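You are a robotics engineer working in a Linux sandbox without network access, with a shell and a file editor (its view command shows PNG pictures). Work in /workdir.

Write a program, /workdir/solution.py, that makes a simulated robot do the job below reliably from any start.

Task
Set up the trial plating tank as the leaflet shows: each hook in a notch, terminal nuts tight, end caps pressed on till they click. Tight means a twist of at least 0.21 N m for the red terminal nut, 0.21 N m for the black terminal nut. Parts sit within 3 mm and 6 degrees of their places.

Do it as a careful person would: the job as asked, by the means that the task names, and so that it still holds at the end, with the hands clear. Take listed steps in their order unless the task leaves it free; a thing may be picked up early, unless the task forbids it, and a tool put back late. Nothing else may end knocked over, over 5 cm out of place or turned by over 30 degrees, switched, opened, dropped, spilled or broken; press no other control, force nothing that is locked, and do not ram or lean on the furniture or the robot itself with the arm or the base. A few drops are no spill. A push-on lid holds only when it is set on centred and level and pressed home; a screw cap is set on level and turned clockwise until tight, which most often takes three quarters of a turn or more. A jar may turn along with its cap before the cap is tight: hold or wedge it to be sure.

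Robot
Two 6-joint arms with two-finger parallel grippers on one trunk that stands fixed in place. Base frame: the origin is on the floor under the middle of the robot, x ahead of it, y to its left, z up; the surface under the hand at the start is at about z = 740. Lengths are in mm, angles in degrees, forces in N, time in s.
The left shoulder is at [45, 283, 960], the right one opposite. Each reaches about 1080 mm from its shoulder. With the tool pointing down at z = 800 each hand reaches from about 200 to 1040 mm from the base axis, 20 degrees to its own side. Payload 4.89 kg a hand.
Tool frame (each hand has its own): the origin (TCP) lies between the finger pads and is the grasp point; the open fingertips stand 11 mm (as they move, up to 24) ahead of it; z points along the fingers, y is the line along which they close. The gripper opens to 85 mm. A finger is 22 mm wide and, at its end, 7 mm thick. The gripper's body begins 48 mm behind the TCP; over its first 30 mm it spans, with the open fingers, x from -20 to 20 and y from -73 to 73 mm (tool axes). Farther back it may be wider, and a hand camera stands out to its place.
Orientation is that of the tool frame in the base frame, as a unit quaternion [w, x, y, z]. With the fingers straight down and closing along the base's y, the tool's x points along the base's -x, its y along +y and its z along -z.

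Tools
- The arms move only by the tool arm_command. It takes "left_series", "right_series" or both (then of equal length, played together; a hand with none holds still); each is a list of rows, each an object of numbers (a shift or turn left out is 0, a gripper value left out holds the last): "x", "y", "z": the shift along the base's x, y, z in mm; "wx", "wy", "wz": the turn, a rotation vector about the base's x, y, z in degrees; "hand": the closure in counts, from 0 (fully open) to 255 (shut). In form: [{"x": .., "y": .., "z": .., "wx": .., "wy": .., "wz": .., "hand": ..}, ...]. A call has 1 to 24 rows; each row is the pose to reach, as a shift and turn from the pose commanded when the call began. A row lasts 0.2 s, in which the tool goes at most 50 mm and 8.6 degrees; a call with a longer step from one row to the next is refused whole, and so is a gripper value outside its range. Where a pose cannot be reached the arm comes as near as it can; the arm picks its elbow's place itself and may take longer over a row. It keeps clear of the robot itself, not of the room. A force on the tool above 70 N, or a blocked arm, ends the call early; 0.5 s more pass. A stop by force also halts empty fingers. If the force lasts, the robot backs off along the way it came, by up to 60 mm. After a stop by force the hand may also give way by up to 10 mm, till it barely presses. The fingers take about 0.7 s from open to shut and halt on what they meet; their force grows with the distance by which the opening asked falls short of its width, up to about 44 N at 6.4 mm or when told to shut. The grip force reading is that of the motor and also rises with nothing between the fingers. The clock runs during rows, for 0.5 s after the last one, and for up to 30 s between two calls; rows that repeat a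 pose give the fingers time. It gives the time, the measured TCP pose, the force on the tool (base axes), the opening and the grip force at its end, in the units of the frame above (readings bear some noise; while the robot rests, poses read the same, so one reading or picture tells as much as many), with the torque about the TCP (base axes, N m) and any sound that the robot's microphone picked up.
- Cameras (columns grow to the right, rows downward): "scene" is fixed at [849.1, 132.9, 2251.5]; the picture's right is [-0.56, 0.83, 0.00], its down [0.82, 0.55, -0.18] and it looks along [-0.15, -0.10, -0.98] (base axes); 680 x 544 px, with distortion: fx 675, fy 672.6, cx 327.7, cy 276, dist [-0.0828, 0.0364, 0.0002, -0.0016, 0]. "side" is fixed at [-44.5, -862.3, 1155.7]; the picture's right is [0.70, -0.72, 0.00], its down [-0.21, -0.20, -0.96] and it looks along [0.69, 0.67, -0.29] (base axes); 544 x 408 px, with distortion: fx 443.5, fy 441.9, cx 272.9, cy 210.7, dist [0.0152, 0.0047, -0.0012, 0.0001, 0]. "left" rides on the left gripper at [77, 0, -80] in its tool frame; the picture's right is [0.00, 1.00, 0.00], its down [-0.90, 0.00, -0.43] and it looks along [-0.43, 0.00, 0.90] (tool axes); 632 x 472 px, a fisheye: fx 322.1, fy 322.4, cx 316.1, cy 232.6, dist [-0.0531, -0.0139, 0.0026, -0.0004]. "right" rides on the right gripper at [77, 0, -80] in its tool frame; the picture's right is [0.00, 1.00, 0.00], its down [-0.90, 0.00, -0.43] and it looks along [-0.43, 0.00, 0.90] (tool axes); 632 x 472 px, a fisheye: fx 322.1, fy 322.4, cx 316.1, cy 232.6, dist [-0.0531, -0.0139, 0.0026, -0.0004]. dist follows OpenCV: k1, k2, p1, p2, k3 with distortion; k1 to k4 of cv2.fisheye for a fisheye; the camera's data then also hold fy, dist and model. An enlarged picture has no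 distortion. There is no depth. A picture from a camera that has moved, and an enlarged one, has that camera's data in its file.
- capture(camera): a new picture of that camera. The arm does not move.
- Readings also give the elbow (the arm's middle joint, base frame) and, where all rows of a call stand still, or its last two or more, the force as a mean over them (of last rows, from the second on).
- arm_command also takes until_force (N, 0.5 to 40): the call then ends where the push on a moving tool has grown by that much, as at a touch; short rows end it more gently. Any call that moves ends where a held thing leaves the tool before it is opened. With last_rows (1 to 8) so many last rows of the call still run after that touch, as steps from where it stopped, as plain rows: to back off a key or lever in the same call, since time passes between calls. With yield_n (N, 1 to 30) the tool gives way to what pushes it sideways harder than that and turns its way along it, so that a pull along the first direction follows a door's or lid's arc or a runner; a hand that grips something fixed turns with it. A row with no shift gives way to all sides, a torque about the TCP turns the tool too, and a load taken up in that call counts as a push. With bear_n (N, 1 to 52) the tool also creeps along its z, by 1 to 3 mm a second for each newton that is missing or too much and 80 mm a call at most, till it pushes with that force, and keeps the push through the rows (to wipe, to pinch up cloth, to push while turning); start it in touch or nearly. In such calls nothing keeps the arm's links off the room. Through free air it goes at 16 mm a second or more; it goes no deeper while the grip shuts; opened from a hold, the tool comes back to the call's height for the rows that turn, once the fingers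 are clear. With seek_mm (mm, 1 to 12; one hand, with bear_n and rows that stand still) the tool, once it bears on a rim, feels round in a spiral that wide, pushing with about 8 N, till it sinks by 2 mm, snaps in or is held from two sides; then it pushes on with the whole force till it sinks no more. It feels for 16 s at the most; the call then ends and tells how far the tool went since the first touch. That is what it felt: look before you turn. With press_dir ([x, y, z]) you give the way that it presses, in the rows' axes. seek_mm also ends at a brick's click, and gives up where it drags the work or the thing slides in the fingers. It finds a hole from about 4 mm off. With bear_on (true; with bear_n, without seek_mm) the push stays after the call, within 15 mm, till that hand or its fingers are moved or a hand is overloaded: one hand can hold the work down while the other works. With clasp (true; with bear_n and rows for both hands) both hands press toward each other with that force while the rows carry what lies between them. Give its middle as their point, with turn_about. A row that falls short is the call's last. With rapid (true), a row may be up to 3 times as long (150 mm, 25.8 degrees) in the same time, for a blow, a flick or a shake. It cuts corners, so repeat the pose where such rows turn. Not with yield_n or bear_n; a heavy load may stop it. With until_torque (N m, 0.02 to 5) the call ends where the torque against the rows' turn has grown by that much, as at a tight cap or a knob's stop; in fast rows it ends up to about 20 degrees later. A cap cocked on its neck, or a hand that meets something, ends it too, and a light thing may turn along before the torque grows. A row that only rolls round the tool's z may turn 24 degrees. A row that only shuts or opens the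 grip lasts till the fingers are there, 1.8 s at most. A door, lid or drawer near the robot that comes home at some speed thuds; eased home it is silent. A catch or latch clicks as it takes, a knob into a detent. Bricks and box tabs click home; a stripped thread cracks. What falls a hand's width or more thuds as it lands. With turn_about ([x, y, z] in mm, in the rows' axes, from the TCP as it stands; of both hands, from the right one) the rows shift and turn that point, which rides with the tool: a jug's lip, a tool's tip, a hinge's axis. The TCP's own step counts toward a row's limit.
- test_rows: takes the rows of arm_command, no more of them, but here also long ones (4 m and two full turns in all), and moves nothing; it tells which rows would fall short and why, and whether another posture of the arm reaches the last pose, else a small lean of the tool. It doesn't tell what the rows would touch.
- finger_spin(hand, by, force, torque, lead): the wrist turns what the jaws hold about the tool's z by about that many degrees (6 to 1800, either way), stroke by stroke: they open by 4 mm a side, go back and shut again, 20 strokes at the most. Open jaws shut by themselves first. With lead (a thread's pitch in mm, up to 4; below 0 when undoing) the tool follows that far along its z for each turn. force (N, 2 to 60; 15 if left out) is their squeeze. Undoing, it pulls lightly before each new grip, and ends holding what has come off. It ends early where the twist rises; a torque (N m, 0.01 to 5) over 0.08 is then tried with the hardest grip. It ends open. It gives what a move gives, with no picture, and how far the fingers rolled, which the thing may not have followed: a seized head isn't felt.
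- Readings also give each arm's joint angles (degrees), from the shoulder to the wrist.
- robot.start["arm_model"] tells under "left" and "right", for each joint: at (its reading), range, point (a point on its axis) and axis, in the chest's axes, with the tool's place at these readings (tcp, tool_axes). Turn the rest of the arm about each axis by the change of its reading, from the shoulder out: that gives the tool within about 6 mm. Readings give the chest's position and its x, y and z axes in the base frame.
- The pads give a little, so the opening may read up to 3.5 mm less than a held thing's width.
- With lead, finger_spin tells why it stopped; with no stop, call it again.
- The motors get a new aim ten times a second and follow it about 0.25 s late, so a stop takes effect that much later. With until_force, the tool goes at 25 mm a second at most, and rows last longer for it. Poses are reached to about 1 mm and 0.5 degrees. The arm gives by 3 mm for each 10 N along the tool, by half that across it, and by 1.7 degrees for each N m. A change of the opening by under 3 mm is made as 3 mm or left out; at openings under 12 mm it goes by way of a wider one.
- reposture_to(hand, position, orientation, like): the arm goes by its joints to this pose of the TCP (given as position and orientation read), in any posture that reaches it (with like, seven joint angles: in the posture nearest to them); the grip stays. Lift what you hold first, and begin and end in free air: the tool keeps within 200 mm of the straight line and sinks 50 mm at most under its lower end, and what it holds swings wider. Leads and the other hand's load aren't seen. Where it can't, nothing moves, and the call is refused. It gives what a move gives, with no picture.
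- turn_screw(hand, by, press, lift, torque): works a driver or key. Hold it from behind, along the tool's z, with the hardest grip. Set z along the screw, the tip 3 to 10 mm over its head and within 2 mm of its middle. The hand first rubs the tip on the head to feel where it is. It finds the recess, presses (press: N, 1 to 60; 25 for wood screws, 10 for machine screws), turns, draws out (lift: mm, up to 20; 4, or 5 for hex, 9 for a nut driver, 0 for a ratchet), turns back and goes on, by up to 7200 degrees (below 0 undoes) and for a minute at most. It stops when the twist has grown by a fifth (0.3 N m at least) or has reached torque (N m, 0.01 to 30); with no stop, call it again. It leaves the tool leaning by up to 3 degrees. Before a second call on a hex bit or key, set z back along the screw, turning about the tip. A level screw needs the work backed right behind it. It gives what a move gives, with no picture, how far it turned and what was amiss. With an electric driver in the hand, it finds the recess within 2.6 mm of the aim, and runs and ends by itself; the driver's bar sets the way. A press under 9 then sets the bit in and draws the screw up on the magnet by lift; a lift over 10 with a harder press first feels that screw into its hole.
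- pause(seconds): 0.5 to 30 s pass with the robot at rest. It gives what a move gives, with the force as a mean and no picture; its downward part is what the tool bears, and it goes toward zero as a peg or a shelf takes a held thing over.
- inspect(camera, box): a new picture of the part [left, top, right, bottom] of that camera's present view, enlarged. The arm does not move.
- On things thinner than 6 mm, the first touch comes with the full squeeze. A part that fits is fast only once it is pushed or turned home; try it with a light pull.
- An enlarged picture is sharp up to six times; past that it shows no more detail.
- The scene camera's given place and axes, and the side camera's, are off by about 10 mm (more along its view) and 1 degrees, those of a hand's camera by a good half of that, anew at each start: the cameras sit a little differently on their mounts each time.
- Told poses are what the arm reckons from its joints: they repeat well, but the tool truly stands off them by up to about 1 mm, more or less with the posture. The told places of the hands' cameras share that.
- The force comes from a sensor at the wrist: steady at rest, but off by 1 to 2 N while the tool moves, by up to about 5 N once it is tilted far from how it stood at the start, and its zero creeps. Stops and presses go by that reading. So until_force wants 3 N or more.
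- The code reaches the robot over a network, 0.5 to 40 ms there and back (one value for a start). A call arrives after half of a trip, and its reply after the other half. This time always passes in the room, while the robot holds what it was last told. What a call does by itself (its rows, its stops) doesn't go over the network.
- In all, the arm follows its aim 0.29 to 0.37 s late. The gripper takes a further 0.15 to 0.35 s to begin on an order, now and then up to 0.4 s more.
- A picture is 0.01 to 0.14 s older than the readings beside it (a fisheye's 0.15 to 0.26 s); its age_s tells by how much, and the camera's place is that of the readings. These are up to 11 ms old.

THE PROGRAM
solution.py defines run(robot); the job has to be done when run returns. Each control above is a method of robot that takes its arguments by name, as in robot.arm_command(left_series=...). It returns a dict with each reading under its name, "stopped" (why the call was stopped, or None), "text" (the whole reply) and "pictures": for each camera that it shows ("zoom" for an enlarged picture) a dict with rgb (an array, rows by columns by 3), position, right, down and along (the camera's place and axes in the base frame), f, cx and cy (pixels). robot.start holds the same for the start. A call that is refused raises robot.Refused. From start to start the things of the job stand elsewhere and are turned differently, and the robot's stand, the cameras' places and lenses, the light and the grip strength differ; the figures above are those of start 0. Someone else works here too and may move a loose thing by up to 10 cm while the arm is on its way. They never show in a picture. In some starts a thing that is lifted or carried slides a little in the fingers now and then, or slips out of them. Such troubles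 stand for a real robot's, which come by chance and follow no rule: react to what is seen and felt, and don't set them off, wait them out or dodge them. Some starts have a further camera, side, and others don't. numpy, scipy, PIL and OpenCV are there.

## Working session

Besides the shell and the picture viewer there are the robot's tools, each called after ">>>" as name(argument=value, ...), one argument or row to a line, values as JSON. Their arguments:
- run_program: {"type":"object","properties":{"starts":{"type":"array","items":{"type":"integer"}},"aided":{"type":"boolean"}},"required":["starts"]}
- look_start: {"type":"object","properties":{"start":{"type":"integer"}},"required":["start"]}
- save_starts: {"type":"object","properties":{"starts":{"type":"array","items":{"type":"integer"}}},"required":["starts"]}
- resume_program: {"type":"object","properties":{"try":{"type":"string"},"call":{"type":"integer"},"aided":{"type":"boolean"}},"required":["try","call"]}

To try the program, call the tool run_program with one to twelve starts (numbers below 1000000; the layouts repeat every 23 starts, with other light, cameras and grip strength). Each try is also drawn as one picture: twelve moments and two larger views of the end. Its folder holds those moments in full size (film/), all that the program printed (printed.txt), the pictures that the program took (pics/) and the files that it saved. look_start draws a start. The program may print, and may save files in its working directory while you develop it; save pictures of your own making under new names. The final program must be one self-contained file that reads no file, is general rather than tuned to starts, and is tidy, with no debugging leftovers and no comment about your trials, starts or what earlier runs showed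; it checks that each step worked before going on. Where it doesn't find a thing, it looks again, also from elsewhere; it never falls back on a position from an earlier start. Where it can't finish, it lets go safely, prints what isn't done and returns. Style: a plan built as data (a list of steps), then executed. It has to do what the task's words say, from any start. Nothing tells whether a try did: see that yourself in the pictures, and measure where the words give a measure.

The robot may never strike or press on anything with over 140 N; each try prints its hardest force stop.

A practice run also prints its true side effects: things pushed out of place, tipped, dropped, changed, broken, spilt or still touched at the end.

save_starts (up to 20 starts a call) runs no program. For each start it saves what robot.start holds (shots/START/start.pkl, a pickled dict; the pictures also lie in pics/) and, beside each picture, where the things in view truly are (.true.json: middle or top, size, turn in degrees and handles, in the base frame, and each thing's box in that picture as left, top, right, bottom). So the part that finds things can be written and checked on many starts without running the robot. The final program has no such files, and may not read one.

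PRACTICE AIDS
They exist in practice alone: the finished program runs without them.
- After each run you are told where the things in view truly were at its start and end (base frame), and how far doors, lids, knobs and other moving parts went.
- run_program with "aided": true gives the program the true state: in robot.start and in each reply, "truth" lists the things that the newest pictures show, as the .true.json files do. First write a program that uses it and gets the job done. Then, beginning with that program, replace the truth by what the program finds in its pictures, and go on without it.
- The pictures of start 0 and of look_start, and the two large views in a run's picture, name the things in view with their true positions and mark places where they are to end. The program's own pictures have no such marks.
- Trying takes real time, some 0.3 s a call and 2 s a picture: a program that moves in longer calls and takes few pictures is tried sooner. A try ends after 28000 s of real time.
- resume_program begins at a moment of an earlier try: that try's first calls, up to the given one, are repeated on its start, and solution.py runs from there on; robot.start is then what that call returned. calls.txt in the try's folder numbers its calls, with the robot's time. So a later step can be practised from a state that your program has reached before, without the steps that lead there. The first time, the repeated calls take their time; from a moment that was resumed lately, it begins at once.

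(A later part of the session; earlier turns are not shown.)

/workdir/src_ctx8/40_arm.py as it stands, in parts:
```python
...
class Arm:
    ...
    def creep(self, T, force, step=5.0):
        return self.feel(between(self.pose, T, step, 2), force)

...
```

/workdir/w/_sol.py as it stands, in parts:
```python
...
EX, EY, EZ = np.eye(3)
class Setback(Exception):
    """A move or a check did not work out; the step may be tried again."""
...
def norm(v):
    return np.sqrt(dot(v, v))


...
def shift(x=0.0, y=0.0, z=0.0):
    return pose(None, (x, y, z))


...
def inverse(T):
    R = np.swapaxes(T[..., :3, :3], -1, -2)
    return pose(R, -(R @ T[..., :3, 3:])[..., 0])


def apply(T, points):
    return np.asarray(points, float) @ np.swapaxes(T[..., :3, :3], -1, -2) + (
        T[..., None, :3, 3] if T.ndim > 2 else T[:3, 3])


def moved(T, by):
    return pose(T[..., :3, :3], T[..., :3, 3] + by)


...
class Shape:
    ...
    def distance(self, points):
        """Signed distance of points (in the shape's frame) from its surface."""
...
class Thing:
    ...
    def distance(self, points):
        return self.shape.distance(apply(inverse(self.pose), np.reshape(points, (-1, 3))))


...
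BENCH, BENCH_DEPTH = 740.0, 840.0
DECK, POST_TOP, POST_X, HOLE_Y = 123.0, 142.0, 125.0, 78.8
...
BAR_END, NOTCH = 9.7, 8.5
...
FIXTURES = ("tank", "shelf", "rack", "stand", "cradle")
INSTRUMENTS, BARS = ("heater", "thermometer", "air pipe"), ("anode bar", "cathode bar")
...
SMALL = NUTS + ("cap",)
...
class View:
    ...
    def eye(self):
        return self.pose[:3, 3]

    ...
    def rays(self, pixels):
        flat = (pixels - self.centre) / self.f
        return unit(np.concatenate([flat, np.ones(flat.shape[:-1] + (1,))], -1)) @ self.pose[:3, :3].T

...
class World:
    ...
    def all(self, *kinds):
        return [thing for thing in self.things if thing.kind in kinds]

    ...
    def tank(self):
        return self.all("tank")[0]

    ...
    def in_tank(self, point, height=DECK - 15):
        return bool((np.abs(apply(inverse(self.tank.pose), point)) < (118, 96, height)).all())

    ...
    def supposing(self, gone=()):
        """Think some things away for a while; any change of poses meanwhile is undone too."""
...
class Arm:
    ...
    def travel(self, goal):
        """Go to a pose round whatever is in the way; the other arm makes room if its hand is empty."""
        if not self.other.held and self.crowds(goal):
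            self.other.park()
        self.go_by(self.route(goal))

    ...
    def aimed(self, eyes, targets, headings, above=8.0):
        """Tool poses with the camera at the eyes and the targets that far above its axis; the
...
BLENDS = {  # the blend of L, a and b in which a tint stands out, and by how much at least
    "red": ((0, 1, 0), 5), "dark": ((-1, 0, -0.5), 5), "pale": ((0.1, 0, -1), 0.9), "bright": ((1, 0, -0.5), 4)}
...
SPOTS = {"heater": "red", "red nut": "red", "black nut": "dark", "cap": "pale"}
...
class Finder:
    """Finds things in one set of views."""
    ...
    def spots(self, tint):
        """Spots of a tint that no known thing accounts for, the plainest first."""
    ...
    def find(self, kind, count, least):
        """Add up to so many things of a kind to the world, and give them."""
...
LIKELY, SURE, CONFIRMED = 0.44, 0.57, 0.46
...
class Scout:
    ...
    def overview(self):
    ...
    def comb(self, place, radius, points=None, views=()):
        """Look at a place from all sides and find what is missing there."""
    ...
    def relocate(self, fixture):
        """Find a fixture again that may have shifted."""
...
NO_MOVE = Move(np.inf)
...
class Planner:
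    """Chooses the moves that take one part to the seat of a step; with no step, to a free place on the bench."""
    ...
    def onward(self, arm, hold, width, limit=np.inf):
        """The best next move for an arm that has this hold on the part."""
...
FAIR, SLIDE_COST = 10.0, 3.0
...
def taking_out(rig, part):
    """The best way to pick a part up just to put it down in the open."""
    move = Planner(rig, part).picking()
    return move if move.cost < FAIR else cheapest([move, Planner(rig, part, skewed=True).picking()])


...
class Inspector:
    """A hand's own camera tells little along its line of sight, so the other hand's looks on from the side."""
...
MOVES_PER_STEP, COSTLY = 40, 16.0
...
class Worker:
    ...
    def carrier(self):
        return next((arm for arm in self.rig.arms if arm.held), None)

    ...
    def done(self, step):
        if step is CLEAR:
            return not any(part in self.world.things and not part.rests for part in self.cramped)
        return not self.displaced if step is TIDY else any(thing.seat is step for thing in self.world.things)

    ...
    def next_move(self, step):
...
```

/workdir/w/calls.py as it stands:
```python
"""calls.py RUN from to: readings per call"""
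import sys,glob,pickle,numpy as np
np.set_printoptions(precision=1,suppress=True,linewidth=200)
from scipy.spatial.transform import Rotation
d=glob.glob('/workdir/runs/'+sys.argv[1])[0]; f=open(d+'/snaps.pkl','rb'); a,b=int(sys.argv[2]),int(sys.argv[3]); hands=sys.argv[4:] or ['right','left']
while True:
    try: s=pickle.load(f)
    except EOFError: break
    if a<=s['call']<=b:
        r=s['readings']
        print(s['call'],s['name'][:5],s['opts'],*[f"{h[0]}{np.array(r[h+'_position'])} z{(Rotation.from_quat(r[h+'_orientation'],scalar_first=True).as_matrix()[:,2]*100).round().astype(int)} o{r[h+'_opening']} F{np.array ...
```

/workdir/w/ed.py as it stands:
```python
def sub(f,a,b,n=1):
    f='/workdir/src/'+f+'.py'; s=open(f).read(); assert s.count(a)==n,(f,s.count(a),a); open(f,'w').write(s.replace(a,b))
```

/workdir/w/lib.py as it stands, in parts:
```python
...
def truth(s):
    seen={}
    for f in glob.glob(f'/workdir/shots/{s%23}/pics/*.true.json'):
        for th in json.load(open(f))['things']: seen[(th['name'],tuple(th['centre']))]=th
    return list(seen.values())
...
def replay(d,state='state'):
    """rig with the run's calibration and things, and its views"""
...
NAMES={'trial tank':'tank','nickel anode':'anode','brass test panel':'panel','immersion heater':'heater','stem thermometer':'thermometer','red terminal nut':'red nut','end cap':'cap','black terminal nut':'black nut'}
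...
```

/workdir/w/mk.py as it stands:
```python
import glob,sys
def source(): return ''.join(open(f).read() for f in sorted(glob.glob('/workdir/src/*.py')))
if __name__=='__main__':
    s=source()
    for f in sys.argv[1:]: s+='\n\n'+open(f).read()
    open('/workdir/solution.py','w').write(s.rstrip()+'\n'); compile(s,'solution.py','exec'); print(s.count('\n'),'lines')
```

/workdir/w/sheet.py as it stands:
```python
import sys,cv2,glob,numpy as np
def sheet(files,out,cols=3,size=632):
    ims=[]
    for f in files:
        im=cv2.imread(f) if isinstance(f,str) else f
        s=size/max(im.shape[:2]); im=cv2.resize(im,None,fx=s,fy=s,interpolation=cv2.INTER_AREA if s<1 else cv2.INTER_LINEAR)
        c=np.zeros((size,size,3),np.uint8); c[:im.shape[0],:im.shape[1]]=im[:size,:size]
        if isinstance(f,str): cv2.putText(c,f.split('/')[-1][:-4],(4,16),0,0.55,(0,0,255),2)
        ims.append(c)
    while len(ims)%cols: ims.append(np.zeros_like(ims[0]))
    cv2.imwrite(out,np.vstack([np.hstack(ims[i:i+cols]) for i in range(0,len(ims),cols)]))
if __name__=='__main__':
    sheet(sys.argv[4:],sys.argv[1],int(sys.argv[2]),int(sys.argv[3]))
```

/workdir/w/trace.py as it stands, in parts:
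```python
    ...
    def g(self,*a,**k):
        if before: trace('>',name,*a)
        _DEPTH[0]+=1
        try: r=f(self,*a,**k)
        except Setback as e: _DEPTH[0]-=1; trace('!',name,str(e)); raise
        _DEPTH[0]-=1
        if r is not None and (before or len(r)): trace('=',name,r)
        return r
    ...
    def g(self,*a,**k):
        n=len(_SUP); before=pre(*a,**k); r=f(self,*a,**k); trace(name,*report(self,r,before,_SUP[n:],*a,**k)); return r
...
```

```bash
cd /workdir && export OMP_NUM_THREADS=1 OPENBLAS_NUM_THREADS=1 && cat > w/e1.py <<'E'
from ed import sub
# overview: more views at the left front; repeats look from elsewhere
sub('60_scout','''             ((420, 620, 1170), (620, 380), -60), ((420, 420, 1200), (350, 420), -40), ((350, 380, 1170), (600, 330), -30)],''',
'''             ((560, 520, 1220), (430, 430), -100), ((520, 650, 1220), (520, 560), -20), ((420, 620, 1170), (620, 380), -60),
             ((330, 480, 1200), (430, 480), 0), ((420, 420, 1200), (350, 420), -40), ((350, 380, 1170), (600, 330), -30),
             ((400, 250, 1200), (400, 450), 70)],''')
sub('60_scout','''        self.rig, self.world = rig, rig.world

    def missing''','''        self.rig, self.world, self.combed = rig, rig.world, []

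    def missing''')
sub('60_scout','''    def overview(self):
        views = []''','''    def overview(self, astray=0.0):
        """Pictures of the whole bench, from places that may be that far from the usual ones."""
        views = []''')
sub('60_scout','''                with suppress(Setback):
                    arm.travel(arm.aimed(np.array(eye, float), np.array([*spot, BENCH]), way, 17))''','''                aside = self.rig.random.uniform(-astray, astray, (2, 3)) * (1, 1, 0)
                with suppress(Setback):
                    arm.travel(arm.aimed(eye + aside[0], (*spot, BENCH) + aside[1], way, 17))''')
sub('60_scout','Finder(self.world, self.overview())','Finder(self.world, self.overview(50))')
sub('60_scout','''        unvisited, around = np.ones(len(cells)), cdist(cells, cells) < 75
''','''        around = cdist(cells, cells) < 75
''')
sub('60_scout','''            if not kinds:
                return
''','''            if not kinds:
                self.combed = []
                return
''')
sub('60_scout','''            promise = (blind''','''            unvisited = 0.12 ** (cdist(cells, np.reshape(self.combed, (-1, 3))) < 85).sum(1)
            promise = (blind''')
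sub('60_scout','''            unvisited[norm(cells - place) < 85] *= 0.12
''','''            self.combed.append(place)
''')
sub('60_scout','''    def confirm(self, thing, comb=True):''','''    def take_stock(self, spot):
        """Something unknown is in the way at a spot: see which parts have left their places, and if they are there."""
        for part in self.world.loose:
            self.confirm(part, False)
        if set(self.missing()) - set(FIXTURES):
            self.comb(spot, 110)

    def confirm(self, thing, comb=True):''')
# spots for the other two instruments
sub('55_detect','''BLENDS = {  # the blend of L, a and b in which a tint stands out, and by how much at least
    "red": ((0, 1, 0), 5), "dark": ((-1, 0, -0.5), 5), "pale": ((0.1, 0, -1), 0.9), "bright": ((1, 0, -0.5), 4)}''',
'''BLENDS = {  # the blend of L, a and b in which a tint stands out, by how much at least, and the blur in mm
    "red": ((0, 1, 0), 5, 7.5), "dark": ((-1, 0, -0.5), 5, 7.5), "pale": ((0.1, 0, -1), 0.9, 7.5),
    "bright": ((1, 0, -0.5), 4, 7.5), "broad and pale": ((0.1, 0, -1), 0.9, 11.5)}''')
sub('55_detect','''        size = 7.5 * view.f / ((view.eye[2] - top) / max(-view.rays(view.size / 2)[2], 0.4))
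        shrink = min(1, 4 / size)
        lab = cv2.resize(view.lab(), None, fx=shrink, fy=shrink, interpolation=cv2.INTER_AREA)
        for tint, (blend, least) in BLENDS.items():
            smooth = cv2.GaussianBlur(lab @ np.float32(blend), (0, 0), size * shrink)
''','''        scale = view.f / ((view.eye[2] - top) / max(-view.rays(view.size / 2)[2], 0.4))
        shrink = min(1, 4 / 7.5 / scale)
        lab = cv2.resize(view.lab(), None, fx=shrink, fy=shrink, interpolation=cv2.INTER_AREA)
        for tint, (blend, least, blur) in BLENDS.items():
            size = blur * scale * shrink
            smooth = cv2.GaussianBlur(lab @ np.float32(blend), (0, 0), size)
''')
sub('55_detect','* 2 * (size * shrink) ** 2','* 2 * size ** 2')
sub('55_detect','''SPOTS = {"heater": "red", "red nut": "red", "black nut": "dark", "cap": "pale"}''',
'''SPOTS = {"heater": "red", "thermometer": "broad and pale", "air pipe": "pale",
         "red nut": "red", "black nut": "dark", "cap": "pale"}''')
# what lies on the tank, and on other parts
sub('30_world','''    @property
    def sunken(self):
        return [part for part in self.loose if self.in_tank(part.middle)]
''','''    @property
    def strays(self):
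        """The loose parts that lie in the tank or on it."""
        places = {part: np.abs(apply(inverse(self.tank.pose), part.middle)) for part in self.loose}
        return [part for part, (x, y, z) in places.items() if self.in_tank(part.middle) or x < 170 and y < 125 and z > DECK - 15]

    def burdens(self, part):
        """The loose parts that lie on a part and would be lifted with it."""
        lifted = part.skin + np.outer((3, 6, 9, 12), EZ)[:, None]
        gaps = {other: other.distance(part.skin).min() for other in self.loose if other is not part}
        return [other for other, gap in gaps.items() if gap < 4 and other.distance(lifted).min() < min(gap, 0) - 0.7]
''')
sub('75_room','''def fishing(rig, part, step):
    """The best next move to get a part out of the tank.''','''def uncovering(rig, move, waiting=()):
    """The move, unless its part has another lying on it: then the one that takes that away."""
    for other in rig.world.burdens(move.part) if move.action == "pick" else ():
        first = NO_MOVE if other in waiting else taking_out(rig, other)
        if first.cost < COSTLY:
            return uncovering(rig, first, (*waiting, move.part))
    return move


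def fishing(rig, part, step):
    """The best next move to get a part out of the tank or off it.''')
sub('75_room','FAIR, SLIDE_COST = 10.0, 3.0','FAIR, COSTLY, SLIDE_COST = 10.0, 16.0, 3.0')
sub('80_work','MOVES_PER_STEP, COSTLY = 40, 16.0','MOVES_PER_STEP = 40')
sub('80_work','''        self.inspector, self.dead_ends, self.unseated = Inspector(rig, scout), 0, 0
''','''        self.inspector, self.dead_ends, self.hitches, self.unseated = Inspector(rig, scout), 0, 0, 0
''')
sub('80_work','''        trouble, self.dead_ends, moves = "too many moves", 0, 0
''','''        trouble, self.dead_ends, self.hitches, moves = "too many moves", 0, 0, 0
''')
sub('80_work','''                move = self.next_move(due)
''','''                move = uncovering(self.rig, self.next_move(due))
''')
sub('80_work','''                    move.part.failed.append(move.hold)
''','''                    move.part.failed.append(move.hold)
                    self.hitches += move.action == "seat" and bool(move.arm.held) and move.arm.holds
''')
sub('80_work','''            seats = arm.firm and arm.held.kind == step.kind and not self.done(step) and not self.world.sunken
            return Planner(self.rig, arm.held, step if seats else None).onward(arm, inverse(arm.grip), arm.width)
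''','''            seats = arm.firm and arm.held.kind == step.kind and not (self.done(step) or self.world.strays or self.hitches > 1)
            return Planner(self.rig, arm.held, step if seats else None).onward(arm, inverse(arm.grip), arm.width)
''')
sub('80_work','''        parts = [part for part in self.world.loose if part.kind == step.kind]
''','''        if self.hitches > 1:
            self.hitches = 0
            self.scout.take_stock(apply(self.world.tank.pose, step.place))
        parts = [part for part in self.world.loose if part.kind == step.kind]
''')
sub('80_work','''        if self.world.sunken:
            parts = self.world.sunken
''','''        if self.world.strays:
            parts = self.world.strays
''')
E
cd w && python3 e1.py && cd .. && grep -n sunken src/*; python3 w/lib.py; cat w/x2.py; cat w/resume.json; grep -n "c38[0-9]\|c41[0-9]" runs/024_start41/trace.txt | cut -c1-140 | head -30; sed -n '384,388p;411,416p' runs/024_start41/calls.txt
```

```text
def run(robot):
    import glob
    cfg=_json.load(open('/workdir/w/resume.json')); import os
    s=int(os.getcwd().split('start')[-1].split('_')[0]); c=cfg[str(s)]
    d='/workdir/runs/'+c['run']; now=robot.start
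    class R:
        Refused=robot.Refused; start=_pickle.load(open(f'/workdir/shots/{s%23}/start.pkl','rb'))
        def __getattr__(self,n): return getattr(robot,n)
    rig=Rig(R()); _RIG[:]=[rig]; f=open(d+'/snaps.pkl','rb'); S=None
    while True:
        try: x=_pickle.load(f)
        except EOFError: break
        if x['call']>c['call']: break
        if 'things' in x: S=x
        last=x
    base=_pickle.load(open(d+'/survey.pkl','rb')); rig.world.top=base['top']; rig.world.clutter=cKDTree(base['clutter'])
    def mk(t): return Thing(t['kind'],SHAPES[t['kind']],t['pose'],t['score'],None if t['seat'] is None else PLAN[t['seat']],False,t['failed'],t['rests'],t['home'])
    rig.world.things=[mk(t) for t in S['things']]; rig.readings=last['readings']; _CALLS[0]=c['call']
    for a,cal,h in zip(rig.arms,base['cal'],last['arms']):
        a.mount,a.zeros=cal; a.held=None if h[0] is None else mk(h[0]); a.grip,a.width,a.firm=h[1:]
    rig.rested=False; rig.rest(); dump(rig,'survey')
    scout=Scout(rig); worker=Worker(rig,scout); worker.cramped=[]
    try:
        if 'drop' in c:
            a=worker.carrier; L=a.load; goal=apply(rig.world.tank.pose,c['drop'])
            a.travel(moved(a.pose,goal-L.middle)); a.spread(a.width+25); rig.call('pause',seconds=1); a.spread(0)
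        for step in PLAN[2:c.get('to',99)]: worker.do(step)
    except (Setback,Impasse) as t: print('Stopped',t)
    except Exception: trace(_tb.format_exc()); print(_tb.format_exc()[-400:])
    worker.wind_up(); print([s.label for s in PLAN[2:c.get('to',99)] if not worker.done(s)])
    dump(rig); print(int(_time.time()-_T0),int(_time.process_time()),_CALLS[0]); trace('END')
{"42":{"run":"022_start42","call":655,"to":14},"36":{"run":"022_start36","call":1190,"to":11}}
104: 722 c383  STOPPED finger_spin the twist at the wrist rose to the torque asked for
105: 722 c383  spin 137.00
106: 783 c384  STOPPED finger_spin it has come off its thread and is still held
107: 783 c384  spin -691.00
108: 785 c386 ! seat the nut went on askew
109: 786 c387 > seat seat red nut r c1.4 w27 tip[-1, 0, 7] rel0 tilt0 at[598, -212, 872] front red nut
119: 915 c410  STOPPED finger_spin the twist at the wrist rose to the torque asked for
120: 915 c410  spin 478.00
121: 977 c411  spin -681.00
122: 980 c413 ! seat the nut went on askew
123: 981 c414 LOAD right 40.30 27.20 <red nut [598, -212, 917] z[-0.0, -0.01, 1.0] s0.00>
124: 981 c414 > put_down rest red nut r c4.6 w40 tip[0, -1, 12] rel0 tilt0 at[400, 25, 740] front red nut
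384 783.2 s finger_spin
385 784.2 s pause
386 785.7 s arm_command
387 786.7 s pause
388 792.1 s arm_command
411 977.9 s finger_spin
412 978.9 s pause
413 980.5 s arm_command
414 981.5 s pause
415 987.0 s arm_command
416 987.8 s arm_command
```

```bash
cd /workdir && echo '{"41":{"run":"024_start41","call":414,"to":11}}' > w/resume.json && python3 w/mk.py w/trace.py w/x2.py && echo ok
```

```text
3006 lines
ok
```

>>> resume_program(
  try="024_start41",
  call=414,
)

```text
start 41: the program ran to its end; ended at 3026 s after 1157 calls; force stops 0; side effects: none; picture: runs/025_start41/film.png
truly, at the start (base frame, mm): trial tank middle [670.0, -86.0, 811.0], turned -89.0 degrees; anode bar middle [663.0, 118.0, 761.0], turned 9.0 degrees; nickel anode middle [630.0, -436.0, 748.0], turned -106.0 degrees; nickel anode middle [764.0, -549.0, 745.0], turned 84.0 degrees; cathode bar middle [651.0, 202.0, 761.0], turned 9.0 degrees; brass test panel middle [449.0, -198.0, 744.0], turned -177.0 degrees; brass test panel middle [624.0, -353.0, 747.0], turned -138.0 degrees; brass test panel middle [732.0, -375.0, 750.0], turned -97.0 degrees; anode bar middle [657.0, 160.0, 761.0], turned 9.0 degrees; nickel anode middle [771.0, -281.0, 745.0], turned -144.0 degrees; nickel anode middle [551.0, -413.0, 759.0], turned -180.0 degrees; immersion heater middle [705.0, 305.0, 820.0], turned -89.0 degrees; stem thermometer middle [678.0, 406.0, 750.0], turned 123.0 degrees; air pipe middle [647.0, 304.0, 817.0], turned -89.0 degrees; red terminal nut middle [522.0, -119.0, 751.0], turned -56.0 degrees; end cap middle [503.0, -250.0, 749.0], turned 91.0 degrees
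truly, at the end (base frame, mm): trial tank middle [675.0, -79.0, 811.0], turned -86.0 degrees; anode bar middle [701.0, -78.0, 870.0], turned 94.0 degrees; nickel anode middle [630.0, -436.0, 748.0], turned -106.0 degrees; nickel anode middle [764.0, -549.0, 745.0], turned 84.0 degrees; cathode bar middle [651.0, -81.0, 870.0], turned 94.0 degrees; brass test panel middle [449.0, -198.0, 744.0], turned -177.0 degrees; brass test panel middle [624.0, -353.0, 747.0], turned -138.0 degrees; brass test panel middle [732.0, -375.0, 750.0], turned -97.0 degrees; anode bar middle [601.0, -85.0, 870.0], turned 93.0 degrees; nickel anode middle [771.0, -281.0, 745.0], turned -144.0 degrees; nickel anode middle [635.0, -215.0, 881.0], turned 3.0 degrees; immersion heater middle [750.0, -5.0, 833.0], turned -85.0 degrees; stem thermometer middle [754.0, -75.0, 822.0], turned 83.0 degrees; air pipe middle [759.0, -144.0, 830.0], turned -102.0 degrees; red terminal nut middle [399.0, 25.0, 751.0], turned 169.0 degrees; end cap middle [503.0, -250.0, 749.0], turned 91.0 degrees
Stopped front red nut: the anode did not come free
['front red nut', 'black nut', 'back red nut']
1388 370 1571
```

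```bash
cd /workdir && python3 w/tr.py '025*' | cut -c1-1500; grep -n "comb\|find\|> pick\|touch\|> seat\|> put" runs/025_start41/trace.txt | cut -c1-190 | head -50
```

```text
025_start41  #0<LOAD right 40.30 27.20 <red nut [598,-213,917] z[-0.0,-0.01,1.0] s0.00>>r(cf(comb) no) .. #6 kr(cf) ks<ss True 0.44 [0.5,-0.5,0.2,-0.1,-0.1,-0.2] n7>30,30,30,30,30,30,30,30,30,30,30,30,<c566 the red nut does not go into its seat>s30,30,30,30,30,30,30,30,30,30,30,30,<c632 the red nut does not go into its seat>r(cf)(cf)(cf)(cf)(cf no)(cf)(cf)(cf)(cf)(cf)(cf)(cf)(cf)(comb)[[<anode [637,-213,880] z[-0.06,0.99,-0.13] s0.54>]][[<red nut [611,-209,890] z[0.01,0.01,1.0] s0.53>]] k<t12:70>(cf)<c814 the red nut did not come free> k<t12:70>(cf)<c836 the red nut did not come free> k<t12:70>(cf)<c858 the red nut did not come free> k<t12:70>(cf)<c880 the red nut did not come free> k<t12:70>(cf)<c904 the red nut did not come free> k<t12:70>(cf)<c928 the red nut did not come free> k<t12:70>(cf)<c952 the red nut did not come free> k<t12:70>(cf)<c976 the red nut did not come free> k<t12:70>(cf)<c999 the red nut did not come free> k<t12:70>(cf)<c1023 the red nut did not come free> k<t12:70>(cf)<c1047 the red nut did not come free> k<t12:70>(cf)<c1069 the red nut did not come free> k<t12:70>(cf)<c1091 the red nut did not come free> k<t12:70>(cf)<c1113 the red nut did not come free> k<t12:70>(cf)<c1136 the red nut did not come free> k<t12:70>(cf)<c1160 the red nut did not come free> k<t12:70>(cf)<c1184 the red nut did not come free> k<t12:70>(cf)<c1206 the red nut did not come free> k<t12:70>(cf)<c1229 the red nut did not come free> k<t12:70>(cf)<c1251 the red nut did not come fre
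3: 982 c415 > put_down rest red nut r c4.5 w40 tip[0, -1, 12] rel0 tilt0 at[400, 25, 740] heater in its hole
5:1028 c439   > comb [399.86, 24.25, 752.63] 110 None n5
13:1052 c458 > pick pick red nut r c5.5 w27 tip[2, 0, 7] rel15 tilt15 at[522, -119, 738] front red nut
16:1073 c471 > put_down rest red nut r c4.6 w27 tip[2, 0, 6] rel15 tilt15 at[400, 25, 740] front red nut
18:1082 c476  touch 4 4.67
21:1097 c487 > pick pick red nut r c0.8 w27 tip[0, 0, 7] rel0 tilt1 at[399, 25, 738] front red nut
24:1119 c500 > seat seat red nut r c0.0 w27 tip[0, 0, 7] rel0 tilt0 at[598, -212, 872] front red nut
42:1190 c566 > seat seat red nut r c1.4 w27 tip[-1, 1, 7] rel0 tilt0 at[598, -212, 872] front red nut
60:1260 c632 > put_down rest red nut r c4.8 w27 tip[0, 1, 7] rel0 tilt0 at[400, 25, 740] front red nut
62:1279 c639  touch 4 5.35
89:1479 c774 > comb [598.23, -211.84, 871.57] 110
90:1501 c792  = find [<anode [637, -213, 880] z[-0.06, 0.99, -0.13] s0.54>]
91:1501 c792  = find [<red nut [611, -209, 890] z[0.01, 0.01, 1.0] s0.53>]
92:1501 c792 > pick pick red nut r c1.0 w27 tip[0, 0, 10] rel0 tilt0 at[611, -209, 879] front red nut
94:1521 c802  touch 12 70.20
98:1540 c814 > pick pick red nut r c3.5 w27 tip[0, 0, 16] rel0 tilt1 at[611, -209, 879] front red nut
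100:1555 c824  touch 12 70.10
104:1570 c836 > pick pick red nut r c5.1 w27 tip[0, 0, 7] rel0 tilt1 at[611, -209, 879] front red nut
106:1585 c846  touch 12 70.00
110:1601 c858 > pick pick red nut r c7.7 w27 tip[0, 0, 12] rel0 tilt1 at[611, -209, 880] front red nut
112:1619 c868  touch 12 69.90
116:1635 c880 > pick pick red nut l c8.4 w27 tip[4, 0, 8] rel30 tilt30 at[611, -209, 879] front red nut
118:1662 c892  touch 12 70.00
122:1677 c904 > pick pick red nut r c8.7 w27 tip[-3, 1, 11] rel45 tilt45 at[610, -209, 879] front red nut
124:1703 c916  touch 12 69.90
128:1719 c928 > pick pick red nut l c9.4 w27 tip[1, -1, 13] rel45 tilt45 at[610, -209, 879] front red nut
130:1745 c940  touch 12 69.60
134:1761 c952 > pick pick red nut r c9.3 w27 tip[0, 1, 13] rel45 tilt44 at[610, -208, 879] front red nut
136:1787 c964  touch 12 70.01
140:1804 c976 > pick pick red nut r c9.8 w27 tip[-1, -1, 13] rel45 tilt45 at[611, -209, 879] front red nut
142:1829 c987  touch 12 69.80
146:1846 c999 > pick pick red nut l c10.4 w27 tip[1, 1, 13] rel45 tilt44 at[609, -209, 879] front red nut
148:1876 c1011  touch 12 69.51
152:1892 c1023 > pick pick red nut r c10.6 w27 tip[-2, 2, 11] rel45 tilt46 at[610, -209, 879] front red nut
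154:1918 c1035  touch 12 69.90
158:1934 c1047 > pick pick red nut r c10.4 w27 tip[-1, 2, 7] rel37 tilt38 at[609, -209, 879] front red nut
160:1966 c1057  touch 12 70.10
164:1982 c1069 > pick pick red nut r c10.6 w27 tip[2, 3, 9] rel45 tilt45 at[609, -208, 878] front red nut
166:2013 c1079  touch 12 69.81
170:2029 c1091 > pick pick red nut r c11.0 w27 tip[-2, -3, 9] rel46 tilt45 at[608, -207, 879] front red nut
172:2063 c1101  touch 12 69.61
176:2078 c1113 > pick pick red nut r c11.1 w27 tip[3, -2, 9] rel45 tilt45 at[609, -209, 879] front red nut
178:2111 c1124  touch 12 69.71
182:2128 c1136 > pick pick red nut l c10.9 w27 tip[-1, 0, 7] rel45 tilt45 at[608, -208, 879] front red nut
184:2163 c1148  touch 12 69.80
188:2177 c1160 > pick pick red nut r c11.7 w27 tip[-2, 3, 9] rel45 tilt45 at[608, -208, 879] front red nut
190:2212 c1172  touch 12 69.80
194:2228 c1184 > pick pick red nut r c11.5 w27 tip[4, 1, 9] rel38 tilt38 at[608, -208, 880] front red nut
196:2256 c1194  touch 12 69.90
200:2271 c1206 > pick pick red nut r c12.0 w27 tip[1, -3, 9] rel44 tilt45 at[609, -208, 879] front red nut
```

```bash
cd /workdir && sed -n '24,66p' runs/025_start41/trace.txt | cut -c1-150; python3 w/calls.py 025_start41 630 642 2>&1 | cut -c1-170 | head -20
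```

```text
1119 c500 > seat seat red nut r c0.0 w27 tip[0, 0, 7] rel0 tilt0 at[598, -212, 872] front red nut
1133 c506  align 0.48 [-0.8, 0.4] [[-0.2, 0.5]]
1133 c506  gauge 2 0.54 0.54 [0.7, -0.5, 0.7, -0.3, -0.4, -0.0] n6
1133 c506  align 0.49 [-0.6, 0.4] [[-0.0, 0.1]]
1133 c506  shows_seated True 0.44 [0.5, -0.5, 0.2, -0.1, -0.1, -0.2] n7
1137 c510  lower 30.36 [-0.5, 0.6, 1.1]
1142 c515  lower 30.36 [-0.8, 0.2, 1.0]
1147 c520  lower 30.05 [0.5, 0.2, 1.8]
1151 c525  lower 30.15 [0.1, 0.1, 1.1]
1156 c530  lower 29.95 [0.0, 1.1, 1.6]
1161 c535  lower 30.15 [0.1, 0.6, 0.9]
1165 c540  lower 30.15 [0.1, 0.9, 1.1]
1170 c545  lower 29.95 [0.4, 0.0, 1.4]
1175 c550  lower 30.05 [0.4, 0.2, 0.6]
1179 c555  lower 30.05 [-0.3, 0.2, 1.2]
1184 c560  lower 30.06 [1.0, -0.2, 1.9]
1189 c565  lower 30.05 [1.2, 0.5, 2.2]
1190 c566 ! seat the red nut does not go into its seat
1190 c566 > seat seat red nut r c1.4 w27 tip[-1, 1, 7] rel0 tilt0 at[598, -212, 872] front red nut
1203 c572  align 0.47 [-0.5, 0.5] [[-0.1, 0.5]]
1203 c572  gauge 2 0.54 0.54 [-0.2, -0.1, -0.3, 0.1, 0.0, -0.0] n8
1203 c572  align 0.49 [-0.2, 0.5] [[-0.0, 0.2]]
1203 c572  shows_seated True 0.46 [0.5, -0.5, 0.3, -0.2, -0.1, -0.2] n9
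1207 c576  lower 29.75 [0.7, 0.1, 1.3]
1212 c581  lower 29.75 [-0.1, 0.6, 1.6]
1217 c586  lower 29.96 [0.5, 0.5, 1.8]
1221 c591  lower 29.75 [-0.2, 0.3, 1.2]
1226 c596  lower 29.85 [0.6, 0.4, 0.7]
1231 c601  lower 29.86 [0.0, 0.8, 1.5]
1235 c606  lower 29.65 [0.8, 0.4, 1.2]
1240 c611  lower 29.65 [0.2, 0.7, 1.0]
1245 c616  lower 29.75 [-0.1, 0.7, 1.7]
1249 c621  lower 29.76 [0.2, -0.4, 1.5]
1254 c626  lower 29.96 [0.4, 0.2, 0.9]
1259 c631  lower 29.66 [-0.2, -0.2, 0.8]
1260 c632 ! seat the red nut does not go into its seat
1260 c632 > put_down rest red nut r c4.8 w27 tip[0, 1, 7] rel0 tilt0 at[400, 25, 740] front red nut
1273 c637  unshifted True 0.55 26.70 n10
1279 c639  touch 4 5.35
1284 c641  > confirm <red nut [400, 25, 750] z[0.0, -0.0, 1.0] s0.65>
1294 c650  = confirm True
1294 c650 > confirm <panel [624, -353, 745] z[-0.66, 0.74, 0.13] s0.62> False
1328 c667 = confirm True
630 arm_c {} r[ 595.1 -211.4  936.7] z[   1    0 -100] o26.7 F[0.2 0.1 0.1] q[  8  16   0 104 119  90 -38] l[ 645.4  -99.9 1102.2] z[-15 -46 -88] o23.8 F[ 0.2  2.1 -2.3] 
631 arm_c {'until_force': 5} r[ 596.6 -212.5  932.8] z[  -1   -1 -100] o26.7 F[-0.2 -0.2  0.8] q[  8  16   0 103 119  90 -38] l[ 645.4  -99.9 1102.2] z[-15 -46 -88] o23.8
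632 pause {'seconds': 0.5} r[ 596.5 -212.5  932.8] z[  -1   -1 -100] o26.7 F[-0.1 -0.4  0.3] q[  8  16   0 103 119  90 -38] l[ 645.4  -99.9 1102.3] z[-15 -46 -88] o23.8 F
633 arm_c {} r[ 596.4 -212.4  932.8] z[  -1   -1 -100] o26.7 F[0.5 0.5 0.4] q[  8  16   0 103 119  90 -38] l[ 399.9  559.3 1129.9] z[   0    0 -100] o23.8 F[ 0.5  1.4 -0.
634 arm_c {} r[470.7 -89.7 906. ] z[   1    0 -100] o26.7 F[0.2 0.6 0.7] q[ 24  12   0 113 126  90   6] l[ 399.7  560.4 1130. ] z[   0    0 -100] o23.8 F[-0.4  0.1 -1.1] 
635 arm_c {} r[400.1  24.7 830.6] z[   0   -1 -100] o26.7 F[ 0.9 -0.2  0.6] q[ 39  23   0 112 135  90  48] l[ 399.7  559.9 1130.2] z[   0    0 -100] o23.8 F[ 0.2  0.6 -0.
636 pause {'seconds': 0.5} r[400.3  24.6 830.9] z[   0   -1 -100] o26.7 F[ 0.6 -0.1  0.4] q[ 39  23   0 112 135  90  48] l[ 399.7  560.  1130.2] z[   0    0 -100] o23.8 F
638 arm_c {'until_force': 5} r[400.6  23.5 780.7] z[   0    0 -100] o26.7 F[0.3 0.8 0.3] q[ 38  29   0 114 142  90  48] l[ 399.6  560.  1130.2] z[   0    0 -100] o23.8 F[
639 arm_c {'until_force': 4} r[400.1  24.7 770.5] z[   0    0 -100] o26.7 F[0.1 0.3 0.8] q[ 39  30   0 114 144  90  48] l[ 399.7  560.  1130.2] z[   0    0 -100] o23.8 F[
640 arm_c {} r[400.1  24.7 770.5] z[   0    0 -100] o40.9 F[0.2 0.2 0.4] q[ 39  30   0 114 144  90  48] l[ 399.7  560.  1130.2] z[   0    0 -100] o23.8 F[ 0.4  0.4 -0.9] 
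641 arm_c {'until_force': 12} r[400.8  24.9 840.4] z[   0    0 -100] o40.9 F[0.  0.4 0.4] q[ 39  22   0 112 134  90  48] l[ 399.7  560.  1130.2] z[   0    0 -100] o23.8 F
642 arm_c {} r[457.4 -12.5 863.1] z[-34  23 -91] o40.9 F[ 0.2 -0.2 -1. ] q[ 23  24   0 104 114  70  70] l[ 399.7  560.  1130.2] z[   0    0 -100] o23.8 F[ 0.1  0.9 -1.1] 
```

```bash
cd /workdir && export OMP_NUM_THREADS=1 OPENBLAS_NUM_THREADS=1 && cat > w/e1.py <<'E'
from ed import sub
sub('80_work','''            else:
                raise Setback(f"the {step.kind} does not go into its seat")''','''            else:
                arm.creep(moved(arm.pose, 30 * EZ), 15)
                raise Setback(f"the {step.kind} does not go into its seat")''')
sub('80_work','''                    self.hitches += move.action == "seat" and bool(move.arm.held) and move.arm.holds
''','''                    dropped = self.carrier and not self.carrier.holds
                    self.hitches += 0 if dropped else 2 if move.action == "seat" else 1
''')
sub('80_work','''not (self.done(step) or self.world.strays or self.hitches > 1)''','''not (self.done(step) or self.world.strays or self.baffled)''')
sub('80_work','''        if self.hitches > 1:
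''','''        if self.baffled:
''')
sub('80_work','''    @cached_property
    def cramped(self):''','''    @property
    def baffled(self):
        """Have so many moves failed that things are hardly as they are thought to be?"""
        return self.hitches >= 4

    @cached_property
    def cramped(self):''')
sub('80_work','''            self.scout.take_stock(apply(self.world.tank.pose, step.place))''','''            self.scout.take_stock(step.place)''')
sub('60_scout','''    def take_stock(self, spot):
        """Something unknown is in the way at a spot: see which parts have left their places, and if they are there."""
        for part in self.world.loose:
            self.confirm(part, False)
        if set(self.missing()) - set(FIXTURES):
            self.comb(spot, 110)
''','''    def take_stock(self, place):
        """See where the tank and all loose parts are; those that are gone may be in the way at this place of the tank."""
        self.relocate(self.world.tank)
        for part in self.world.loose:
            self.confirm(part, False)
        if set(self.missing()) - set(FIXTURES):
            self.comb(apply(self.world.tank.pose, place), 110)
''')
E
cd w && python3 e1.py && cd .. && echo '{"41":{"run":"025_start41","call":792,"to":11}}' > w/resume.json && sed -i 's/^    scout=Scout(rig); worker=Worker(rig,scout); worker.cramped=\[\]$/    scout=Scout(rig); worker=Worker(rig,scout); worker.cramped=[]/' w/x2.py && python3 w/mk.py w/trace.py w/x2.py; sed -n '790,794p' runs/025_start41/calls.txt; grep -n "def holds" -A6 src/40_arm.py
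```

```text
3014 lines
790 1500.7 s arm_command
791 1501.7 s pause
792 1501.7 s inspect
793 1508.1 s arm_command
794 1511.0 s arm_command
64:    def holds(self):
65-        """Is there anything between the shut fingers?"""
66-        self.rig.rest()
67-        return self.opening > min(self.width / 3, 2)
68-
69-    @property
70-    def hand(self):
```

```bash
cd /workdir && echo '{"41":{"run":"024_start41","call":414,"to":11}}' > w/resume.json && echo ok
```

```text
ok
```

>>> resume_program(
  try="024_start41",
  call=414,
)

```text
start 41: the program ran to its end; ended at 3936 s after 1441 calls; force stops 0; side effects: none; picture: runs/026_start41/film.png
truly, at the start (base frame, mm): trial tank middle [670.0, -86.0, 811.0], turned -89.0 degrees; anode bar middle [663.0, 118.0, 761.0], turned 9.0 degrees; nickel anode middle [630.0, -436.0, 748.0], turned -106.0 degrees; nickel anode middle [764.0, -549.0, 745.0], turned 84.0 degrees; cathode bar middle [651.0, 202.0, 761.0], turned 9.0 degrees; brass test panel middle [449.0, -198.0, 744.0], turned -177.0 degrees; brass test panel middle [624.0, -353.0, 747.0], turned -138.0 degrees; brass test panel middle [732.0, -375.0, 750.0], turned -97.0 degrees; anode bar middle [657.0, 160.0, 761.0], turned 9.0 degrees; nickel anode middle [771.0, -281.0, 745.0], turned -144.0 degrees; nickel anode middle [551.0, -413.0, 759.0], turned -180.0 degrees; immersion heater middle [705.0, 305.0, 820.0], turned -89.0 degrees; stem thermometer middle [678.0, 406.0, 750.0], turned 123.0 degrees; air pipe middle [647.0, 304.0, 817.0], turned -89.0 degrees; red terminal nut middle [522.0, -119.0, 751.0], turned -56.0 degrees; end cap middle [503.0, -250.0, 749.0], turned 91.0 degrees
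truly, at the end (base frame, mm): trial tank middle [670.0, -91.0, 811.0], turned -88.0 degrees; anode bar middle [695.0, -89.0, 870.0], turned 92.0 degrees; nickel anode middle [630.0, -436.0, 748.0], turned -106.0 degrees; nickel anode middle [764.0, -549.0, 745.0], turned 84.0 degrees; cathode bar middle [646.0, -92.0, 870.0], turned 92.0 degrees; brass test panel middle [449.0, -198.0, 744.0], turned -177.0 degrees; brass test panel middle [638.0, -359.0, 747.0], turned -139.0 degrees; brass test panel middle [732.0, -375.0, 750.0], turned -97.0 degrees; anode bar middle [595.0, -94.0, 870.0], turned 92.0 degrees; nickel anode middle [771.0, -281.0, 745.0], turned -144.0 degrees; nickel anode middle [515.0, -325.0, 752.0], turned 144.0 degrees; immersion heater middle [745.0, -17.0, 833.0], turned -91.0 degrees; stem thermometer middle [749.0, -87.0, 822.0], turned 82.0 degrees; air pipe middle [752.0, -157.0, 830.0], turned -98.0 degrees; red terminal nut middle [701.0, -214.0, 884.0], turned -154.0 degrees; end cap middle [534.0, -179.0, 749.0], turned 92.0 degrees
[]
1562 143 1855
```

```bash
cd /workdir && python3 w/tr.py '026*' | cut -c1-2500; grep -n "comb\|find\|> pick\|touch\|> seat\|> put\|spin\|LOAD" runs/026_start41/trace.txt | cut -c1-170 | sed -n '8,70p'
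```

```text
026_start41  #0<LOAD right 40.30 27.20 <red nut [598,-213,917] z[-0.0,-0.01,1.0] s0.00>>r(cf(comb) no) .. #6 kr(cf) ks<al 0.45 [-0.5,0.6]><ss True 0.43 [0.5,-0.5,0.3,-0.2,-0.1,-0.2] n7>30,30,30,30,30,30,30,30,30,30,30,30,<c566 the red nut does not go into its seat>s<ss True 0.45 [0.5,-0.5,0.2,-0.2,-0.1,-0.3] n9>30,30,30,30,30,30,30,30,30,30,30,30,<c633 the red nut does not go into its seat>r(cf)(reloc)(cf)(cf)(cf)(cf no)(cf)(cf)(cf)(cf)(cf)(cf)(cf)(cf)(comb)[[<anode [623,-223,879] z[0.08,1.0,-0.0] s0.58>]] k<t12:65>(cf)<c823 the anode did not come free> k<t12:58>(cf)<c845 the anode did not come free> k<t8:29>(cf)<c863 the fingers did not get hold of the anode> k<t12:55>(cf)<c887 the anode did not come free>(reloc)(cf)(cf)(cf)(cf)(cf)(cf)(cf)(cf)(cf)(cf)(cf)(cf)(comb) k<t8:32>(cf)<c1052 the fingers did not get hold of the anode> k<t12:54>(cf)<c1076 the anode did not come free> k<t8:34>(cf)<c1094 the fingers did not get hold of the anode> k<t12:62>(cf)<c1116 the anode did not come free>(reloc)(cf)(cf)(cf)(cf)(cf)(cf)(cf)(cf)(cf)(cf)(cf)(cf)(comb) k<t12:60>(cf)<c1282 the anode did not come free> k<t8:31>(cf)<c1301 the fingers did not get hold of the anode> k<t12:62>(cf)<c1325 the anode did not come free> k<t12:68>(cf)<c1347 the anode did not come free>(reloc)(cf)(cf)(cf)(cf)(cf)(cf)(cf)(cf)(cf)(cf)(cf)(cf)(comb)[[<red nut [595,-211,890] z[0.0,-0.0,1.0] s0.55>]] k<t12:70>T #7 k<sight T 0.36 n24><t12:10><t8:3>(cf(comb)[[<anode [614,-225,884] z[0.18,0.98,-0.0] s0.73>]] no)<c1557 the anode did not come free> k(cf)<c1581 the anode did not come free> k<t12:48>(cf)<c1606 the anode did not come free> k<sight T 0.40 n27><c1617 finger_spin it has come off its thread and is still held><unshi F 0.24 n28><g2 0.23 0.55 [0.0,0.5,-9.4,0.4,0.1,0.0] n29>r(cf) k<sight F 0.18 n31>(cf(comb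)[[<anode [624,-229,884] z[0.07,1.0,0.0] s0.68>]] no) k<sight F 0.14 n32>(cf(comb)[[<anode [515,-325,751] z[-0.58,-0.81,-0.0] s0.66>]] no) ks<al 0.13 None>(reloc)s8,T ks8,T #8 ks8,T #-1 END@3935
24:1118 c499 > seat seat red nut r c0.0 w27 tip[0, 0, 7] rel0 tilt0 at[598, -212, 872] front red nut
42:1190 c566 > seat seat red nut r c1.4 w27 tip[0, 1, 7] rel0 tilt0 at[598, -212, 872] front red nut
60:1262 c633 > put_down rest red nut r c4.5 w27 tip[0, 1, 6] rel0 tilt0 at[400, 25, 740] front red nut
62:1280 c640  touch 4 5.30
90:1471 c783 > comb [597.98, -212.02, 871.74] 110
91:1493 c801  = find [<anode [623, -223, 879] z[0.08, 1.0, -0.0] s0.58>]
92:1493 c801 > pick pick anode r c8.7 w38 tip[0, 12, -64] rel105 tilt24 at[626, -178, 879] front red nut
94:1517 c811  touch 12 65.12
98:1533 c823 > pick pick anode r c9.0 w38 tip[0, 13, -87] rel105 tilt22 at[625, -178, 877] front red nut
100:1548 c833  touch 12 57.71
104:1564 c845 > pick pick anode l c9.9 w38 tip[0, 13, -66] rel75 tilt24 at[625, -179, 878] front red nut
106:1582 c853  touch 8 28.78
110:1593 c863 > pick pick anode r c10.4 w38 tip[0, 12, -87] rel105 tilt23 at[624, -178, 879] front red nut
112:1616 c875  touch 12 55.03
141:1803 c1013 > comb [597.22, -211.64, 871.37] 110
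142:1824 c1031 > pick pick anode l c11.1 w38 tip[0, 16, -67] rel75 tilt24 at[624, -180, 878] front red nut
144:1848 c1042  touch 8 31.74
148:1861 c1052 > pick pick anode r c11.4 w38 tip[0, 12, -89] rel75 tilt24 at[624, -180, 878] front red nut
150:1885 c1064  touch 12 53.51
154:1902 c1076 > pick pick anode r c11.9 w38 tip[0, 13, -67] rel60 tilt40 at[627, -181, 875] front red nut
156:1914 c1084  touch 8 34.31
160:1925 c1094 > pick pick anode r c11.7 w38 tip[0, 12, -86] rel135 tilt42 at[627, -180, 875] front red nut
162:1942 c1104  touch 12 61.60
191:2122 c1240 > comb [596.95, -211.33, 871.22] 110
192:2142 c1258 > pick pick anode l c12.7 w38 tip[0, 16, -90] rel75 tilt27 at[626, -181, 875] front red nut
194:2170 c1270  touch 12 60.11
198:2187 c1282 > pick pick anode l c13.0 w38 tip[0, 10, -65] rel60 tilt40 at[626, -182, 876] front red nut
200:2202 c1291  touch 8 30.84
204:2215 c1301 > pick pick anode r c13.5 w38 tip[0, 10, -88] rel120 tilt31 at[626, -182, 876] front red nut
206:2239 c1313  touch 12 62.40
210:2255 c1325 > pick pick anode r c14.1 w38 tip[0, 13, -64] rel105 tilt22 at[626, -182, 877] front red nut
212:2273 c1335  touch 12 67.50
241:2463 c1473 > comb [595.74, -211.26, 871.13] 110
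242:2485 c1491  = find [<red nut [595, -211, 890] z[0.0, -0.0, 1.0] s0.55>]
243:2485 c1491 > pick pick red nut r c0.8 w27 tip[0, 0, 7] rel0 tilt0 at[595, -211, 879] front red nut
245:2502 c1501  touch 12 70.01
246:2511 c1503  spin 150.00
247:2604 c1504  spin 664.00
248:2632 c1505  STOPPED finger_spin the twist at the wrist rose to the torque asked for
249:2632 c1505  spin 133.00
252:2636 c1507 > pick pick anode r c14.5 w38 tip[0, 19, -85] rel105 tilt21 at[625, -182, 875] black nut
254:2653 c1518  touch 12 9.69
255:2654 c1519  touch 8 3.33
257:2678 c1537   > comb [615.35, -226.97, 752.63] 110 None n5
258:2715 c1557    = find [<anode [614, -225, 884] z[0.18, 0.98, -0.0] s0.73>]
261:2715 c1557 > pick pick anode l c7.2 w20 tip[0, 4, 6] rel90 tilt0 at[622, -180, 884] black nut
266:2762 c1581 > pick pick anode l c8.3 w20 tip[0, 2, -4] rel90 tilt1 at[622, -180, 884] black nut
268:2786 c1593  touch 12 47.65
272:2802 c1606 > pick pick red nut l c5.5 w27 tip[0, 0, 10] rel0 tilt0 at[596, -211, 871] black nut
274:2929 c1616  spin -560.00
275:2982 c1617  STOPPED finger_spin it has come off its thread and is still held
276:2982 c1617  spin -540.00
279:2992 c1625 > put_down rest red nut l c4.5 w27 tip[0, 0, 19] rel1 tilt1 at[400, 200, 740] front red nut
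281:3015 c1633  touch 4 6.09
284:3030 c1644 > pick pick anode l c7.8 w38 tip[0, 20, -88] rel90 tilt0 at[623, -179, 884] front red nut
287:3069 c1665   > comb [614.31, -223.55, 752.63] 110 None n5
288:3117 c1688    = find [<anode [624, -229, 884] z[0.07, 1.0, 0.0] s0.68>]
290:3117 c1688 > pick pick anode r c6.9 w20 tip[0, 4, 6] rel90 tilt0 at[627, -184, 884] front red nut
293:3154 c1708   > comb [623.92, -229.35, 752.63] 110 None n5
294:3193 c1729    = find [<anode [515, -325, 751] z[-0.58, -0.81, -0.0] s0.66>]
296:3193 c1729 > pick pick red nut l c0.8 w27 tip[0, 0, 7] rel0 tilt1 at[401, 199, 740] front red nut
299:3225 c1743 > seat seat red nut l c0.0 w27 tip[0, 0, 7] rel0 tilt0 at[596, -211, 871] front red nut
302:3273 c1766 > seat seat red nut l c0.0 w27 tip[0, 0, 7] rel0 tilt1 at[602, -219, 872] front red nut
```

```bash
cd /workdir && export OMP_NUM_THREADS=1 OPENBLAS_NUM_THREADS=1 && cat > w/e1.py <<'E'
from ed import sub
sub('55_detect','''        if kind in SPOTS:
            probe''','''        if kind in SMALL:
            yield [bar.pose @ shift(side * POST_X, 0, BAR_END + height) for bar in self.world.all(*BARS) if bar.seat
                   for side in SIDES for height in (2, 7)]
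        if kind in SPOTS:
            probe''')
E
cd w && python3 e1.py && cd .. && cat > w/t5.py <<'E'
from lib import *
for s in map(int,sys.argv[1:]):
    d=glob.glob(f'/workdir/runs/024_start{s}')[0]
    rig,V=replay(d,'survey'); W=rig.world; views=V['over'][:38]
    W.clutter=None
    for kind in ('thermometer','air pipe'):
        old=W.all(kind); 
        with W.supposing(old):
            F=Finder(W,views); F._lines=(np.zeros((0,2,3)),np.zeros(0)); t0=time.time()
            sp=F.spots(SPOTS[kind]); th=[t for t in truth(s) if NAMES.get(t['name'],t['name'])==kind][0]
            head=apply(old[0].pose,(0,0,8)) if old else np.array([*th['centre'][:2],750])
            dist=[norm(p-head) for p in sp]
            got=F.find(kind,1,LIKELY)
            print(s,kind,'tilt',th['tilt'],'spots',len(sp),'rank',int(np.argmin(dist)),'off %.0f'%min(dist),[(round(g.score,2),round(float(norm(g.middle-th['centre'])))) for g in got],'%.0fs'%(time.time()-t0),flush=True)
E
(python3 w/t5.py 54 40 41 44 46 47 > w/o1.txt 2>&1 &) ; python3 w/t5.py 48 49 50 51 52 53; sleep 5; cat w/o1.txt
```

```text
48 thermometer tilt 0 spots 79 rank 8 off 40 [(0.73, 1)] 2s
48 air pipe tilt 0 spots 84 rank 2 off 5 [(0.59, 1)] 1s
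49 thermometer tilt 180 spots 79 rank 22 off 5 [] 7s
49 air pipe tilt 0 spots 79 rank 5 off 10 [(0.53, 1)] 2s
50 thermometer tilt 180 spots 85 rank 11 off 4 [(0.82, 2)] 3s
50 air pipe tilt 0 spots 84 rank 15 off 7 [(0.56, 1)] 2s
51 thermometer tilt 82 spots 81 rank 54 off 82 [] 8s
51 air pipe tilt 0 spots 77 rank 4 off 9 [(0.56, 1)] 2s
52 thermometer tilt 180 spots 70 rank 4 off 5 [(0.71, 1)] 3s
52 air pipe tilt 0 spots 66 rank 0 off 6 [(0.52, 2)] 1s
53 thermometer tilt 82 spots 76 rank 5 off 7 [] 7s
53 air pipe tilt 0 spots 79 rank 1 off 4 [(0.51, 1)] 2s
54 thermometer tilt 180 spots 80 rank 7 off 6 [] 8s
54 air pipe tilt 0 spots 76 rank 5 off 5 [(0.51, 1)] 2s
40 thermometer tilt 82 spots 72 rank 31 off 48 [] 8s
40 air pipe tilt 0 spots 69 rank 2 off 8 [(0.6, 1)] 2s
41 thermometer tilt 82 spots 82 rank 9 off 44 [] 8s
41 air pipe tilt 0 spots 81 rank 0 off 5 [(0.58, 1)] 2s
44 thermometer tilt 180 spots 77 rank 30 off 5 [] 7s
44 air pipe tilt 0 spots 77 rank 2 off 6 [(0.59, 1)] 2s
46 thermometer tilt 91 spots 88 rank 7 off 7 [] 8s
46 air pipe tilt 0 spots 78 rank 4 off 4 [(0.5, 1)] 2s
```

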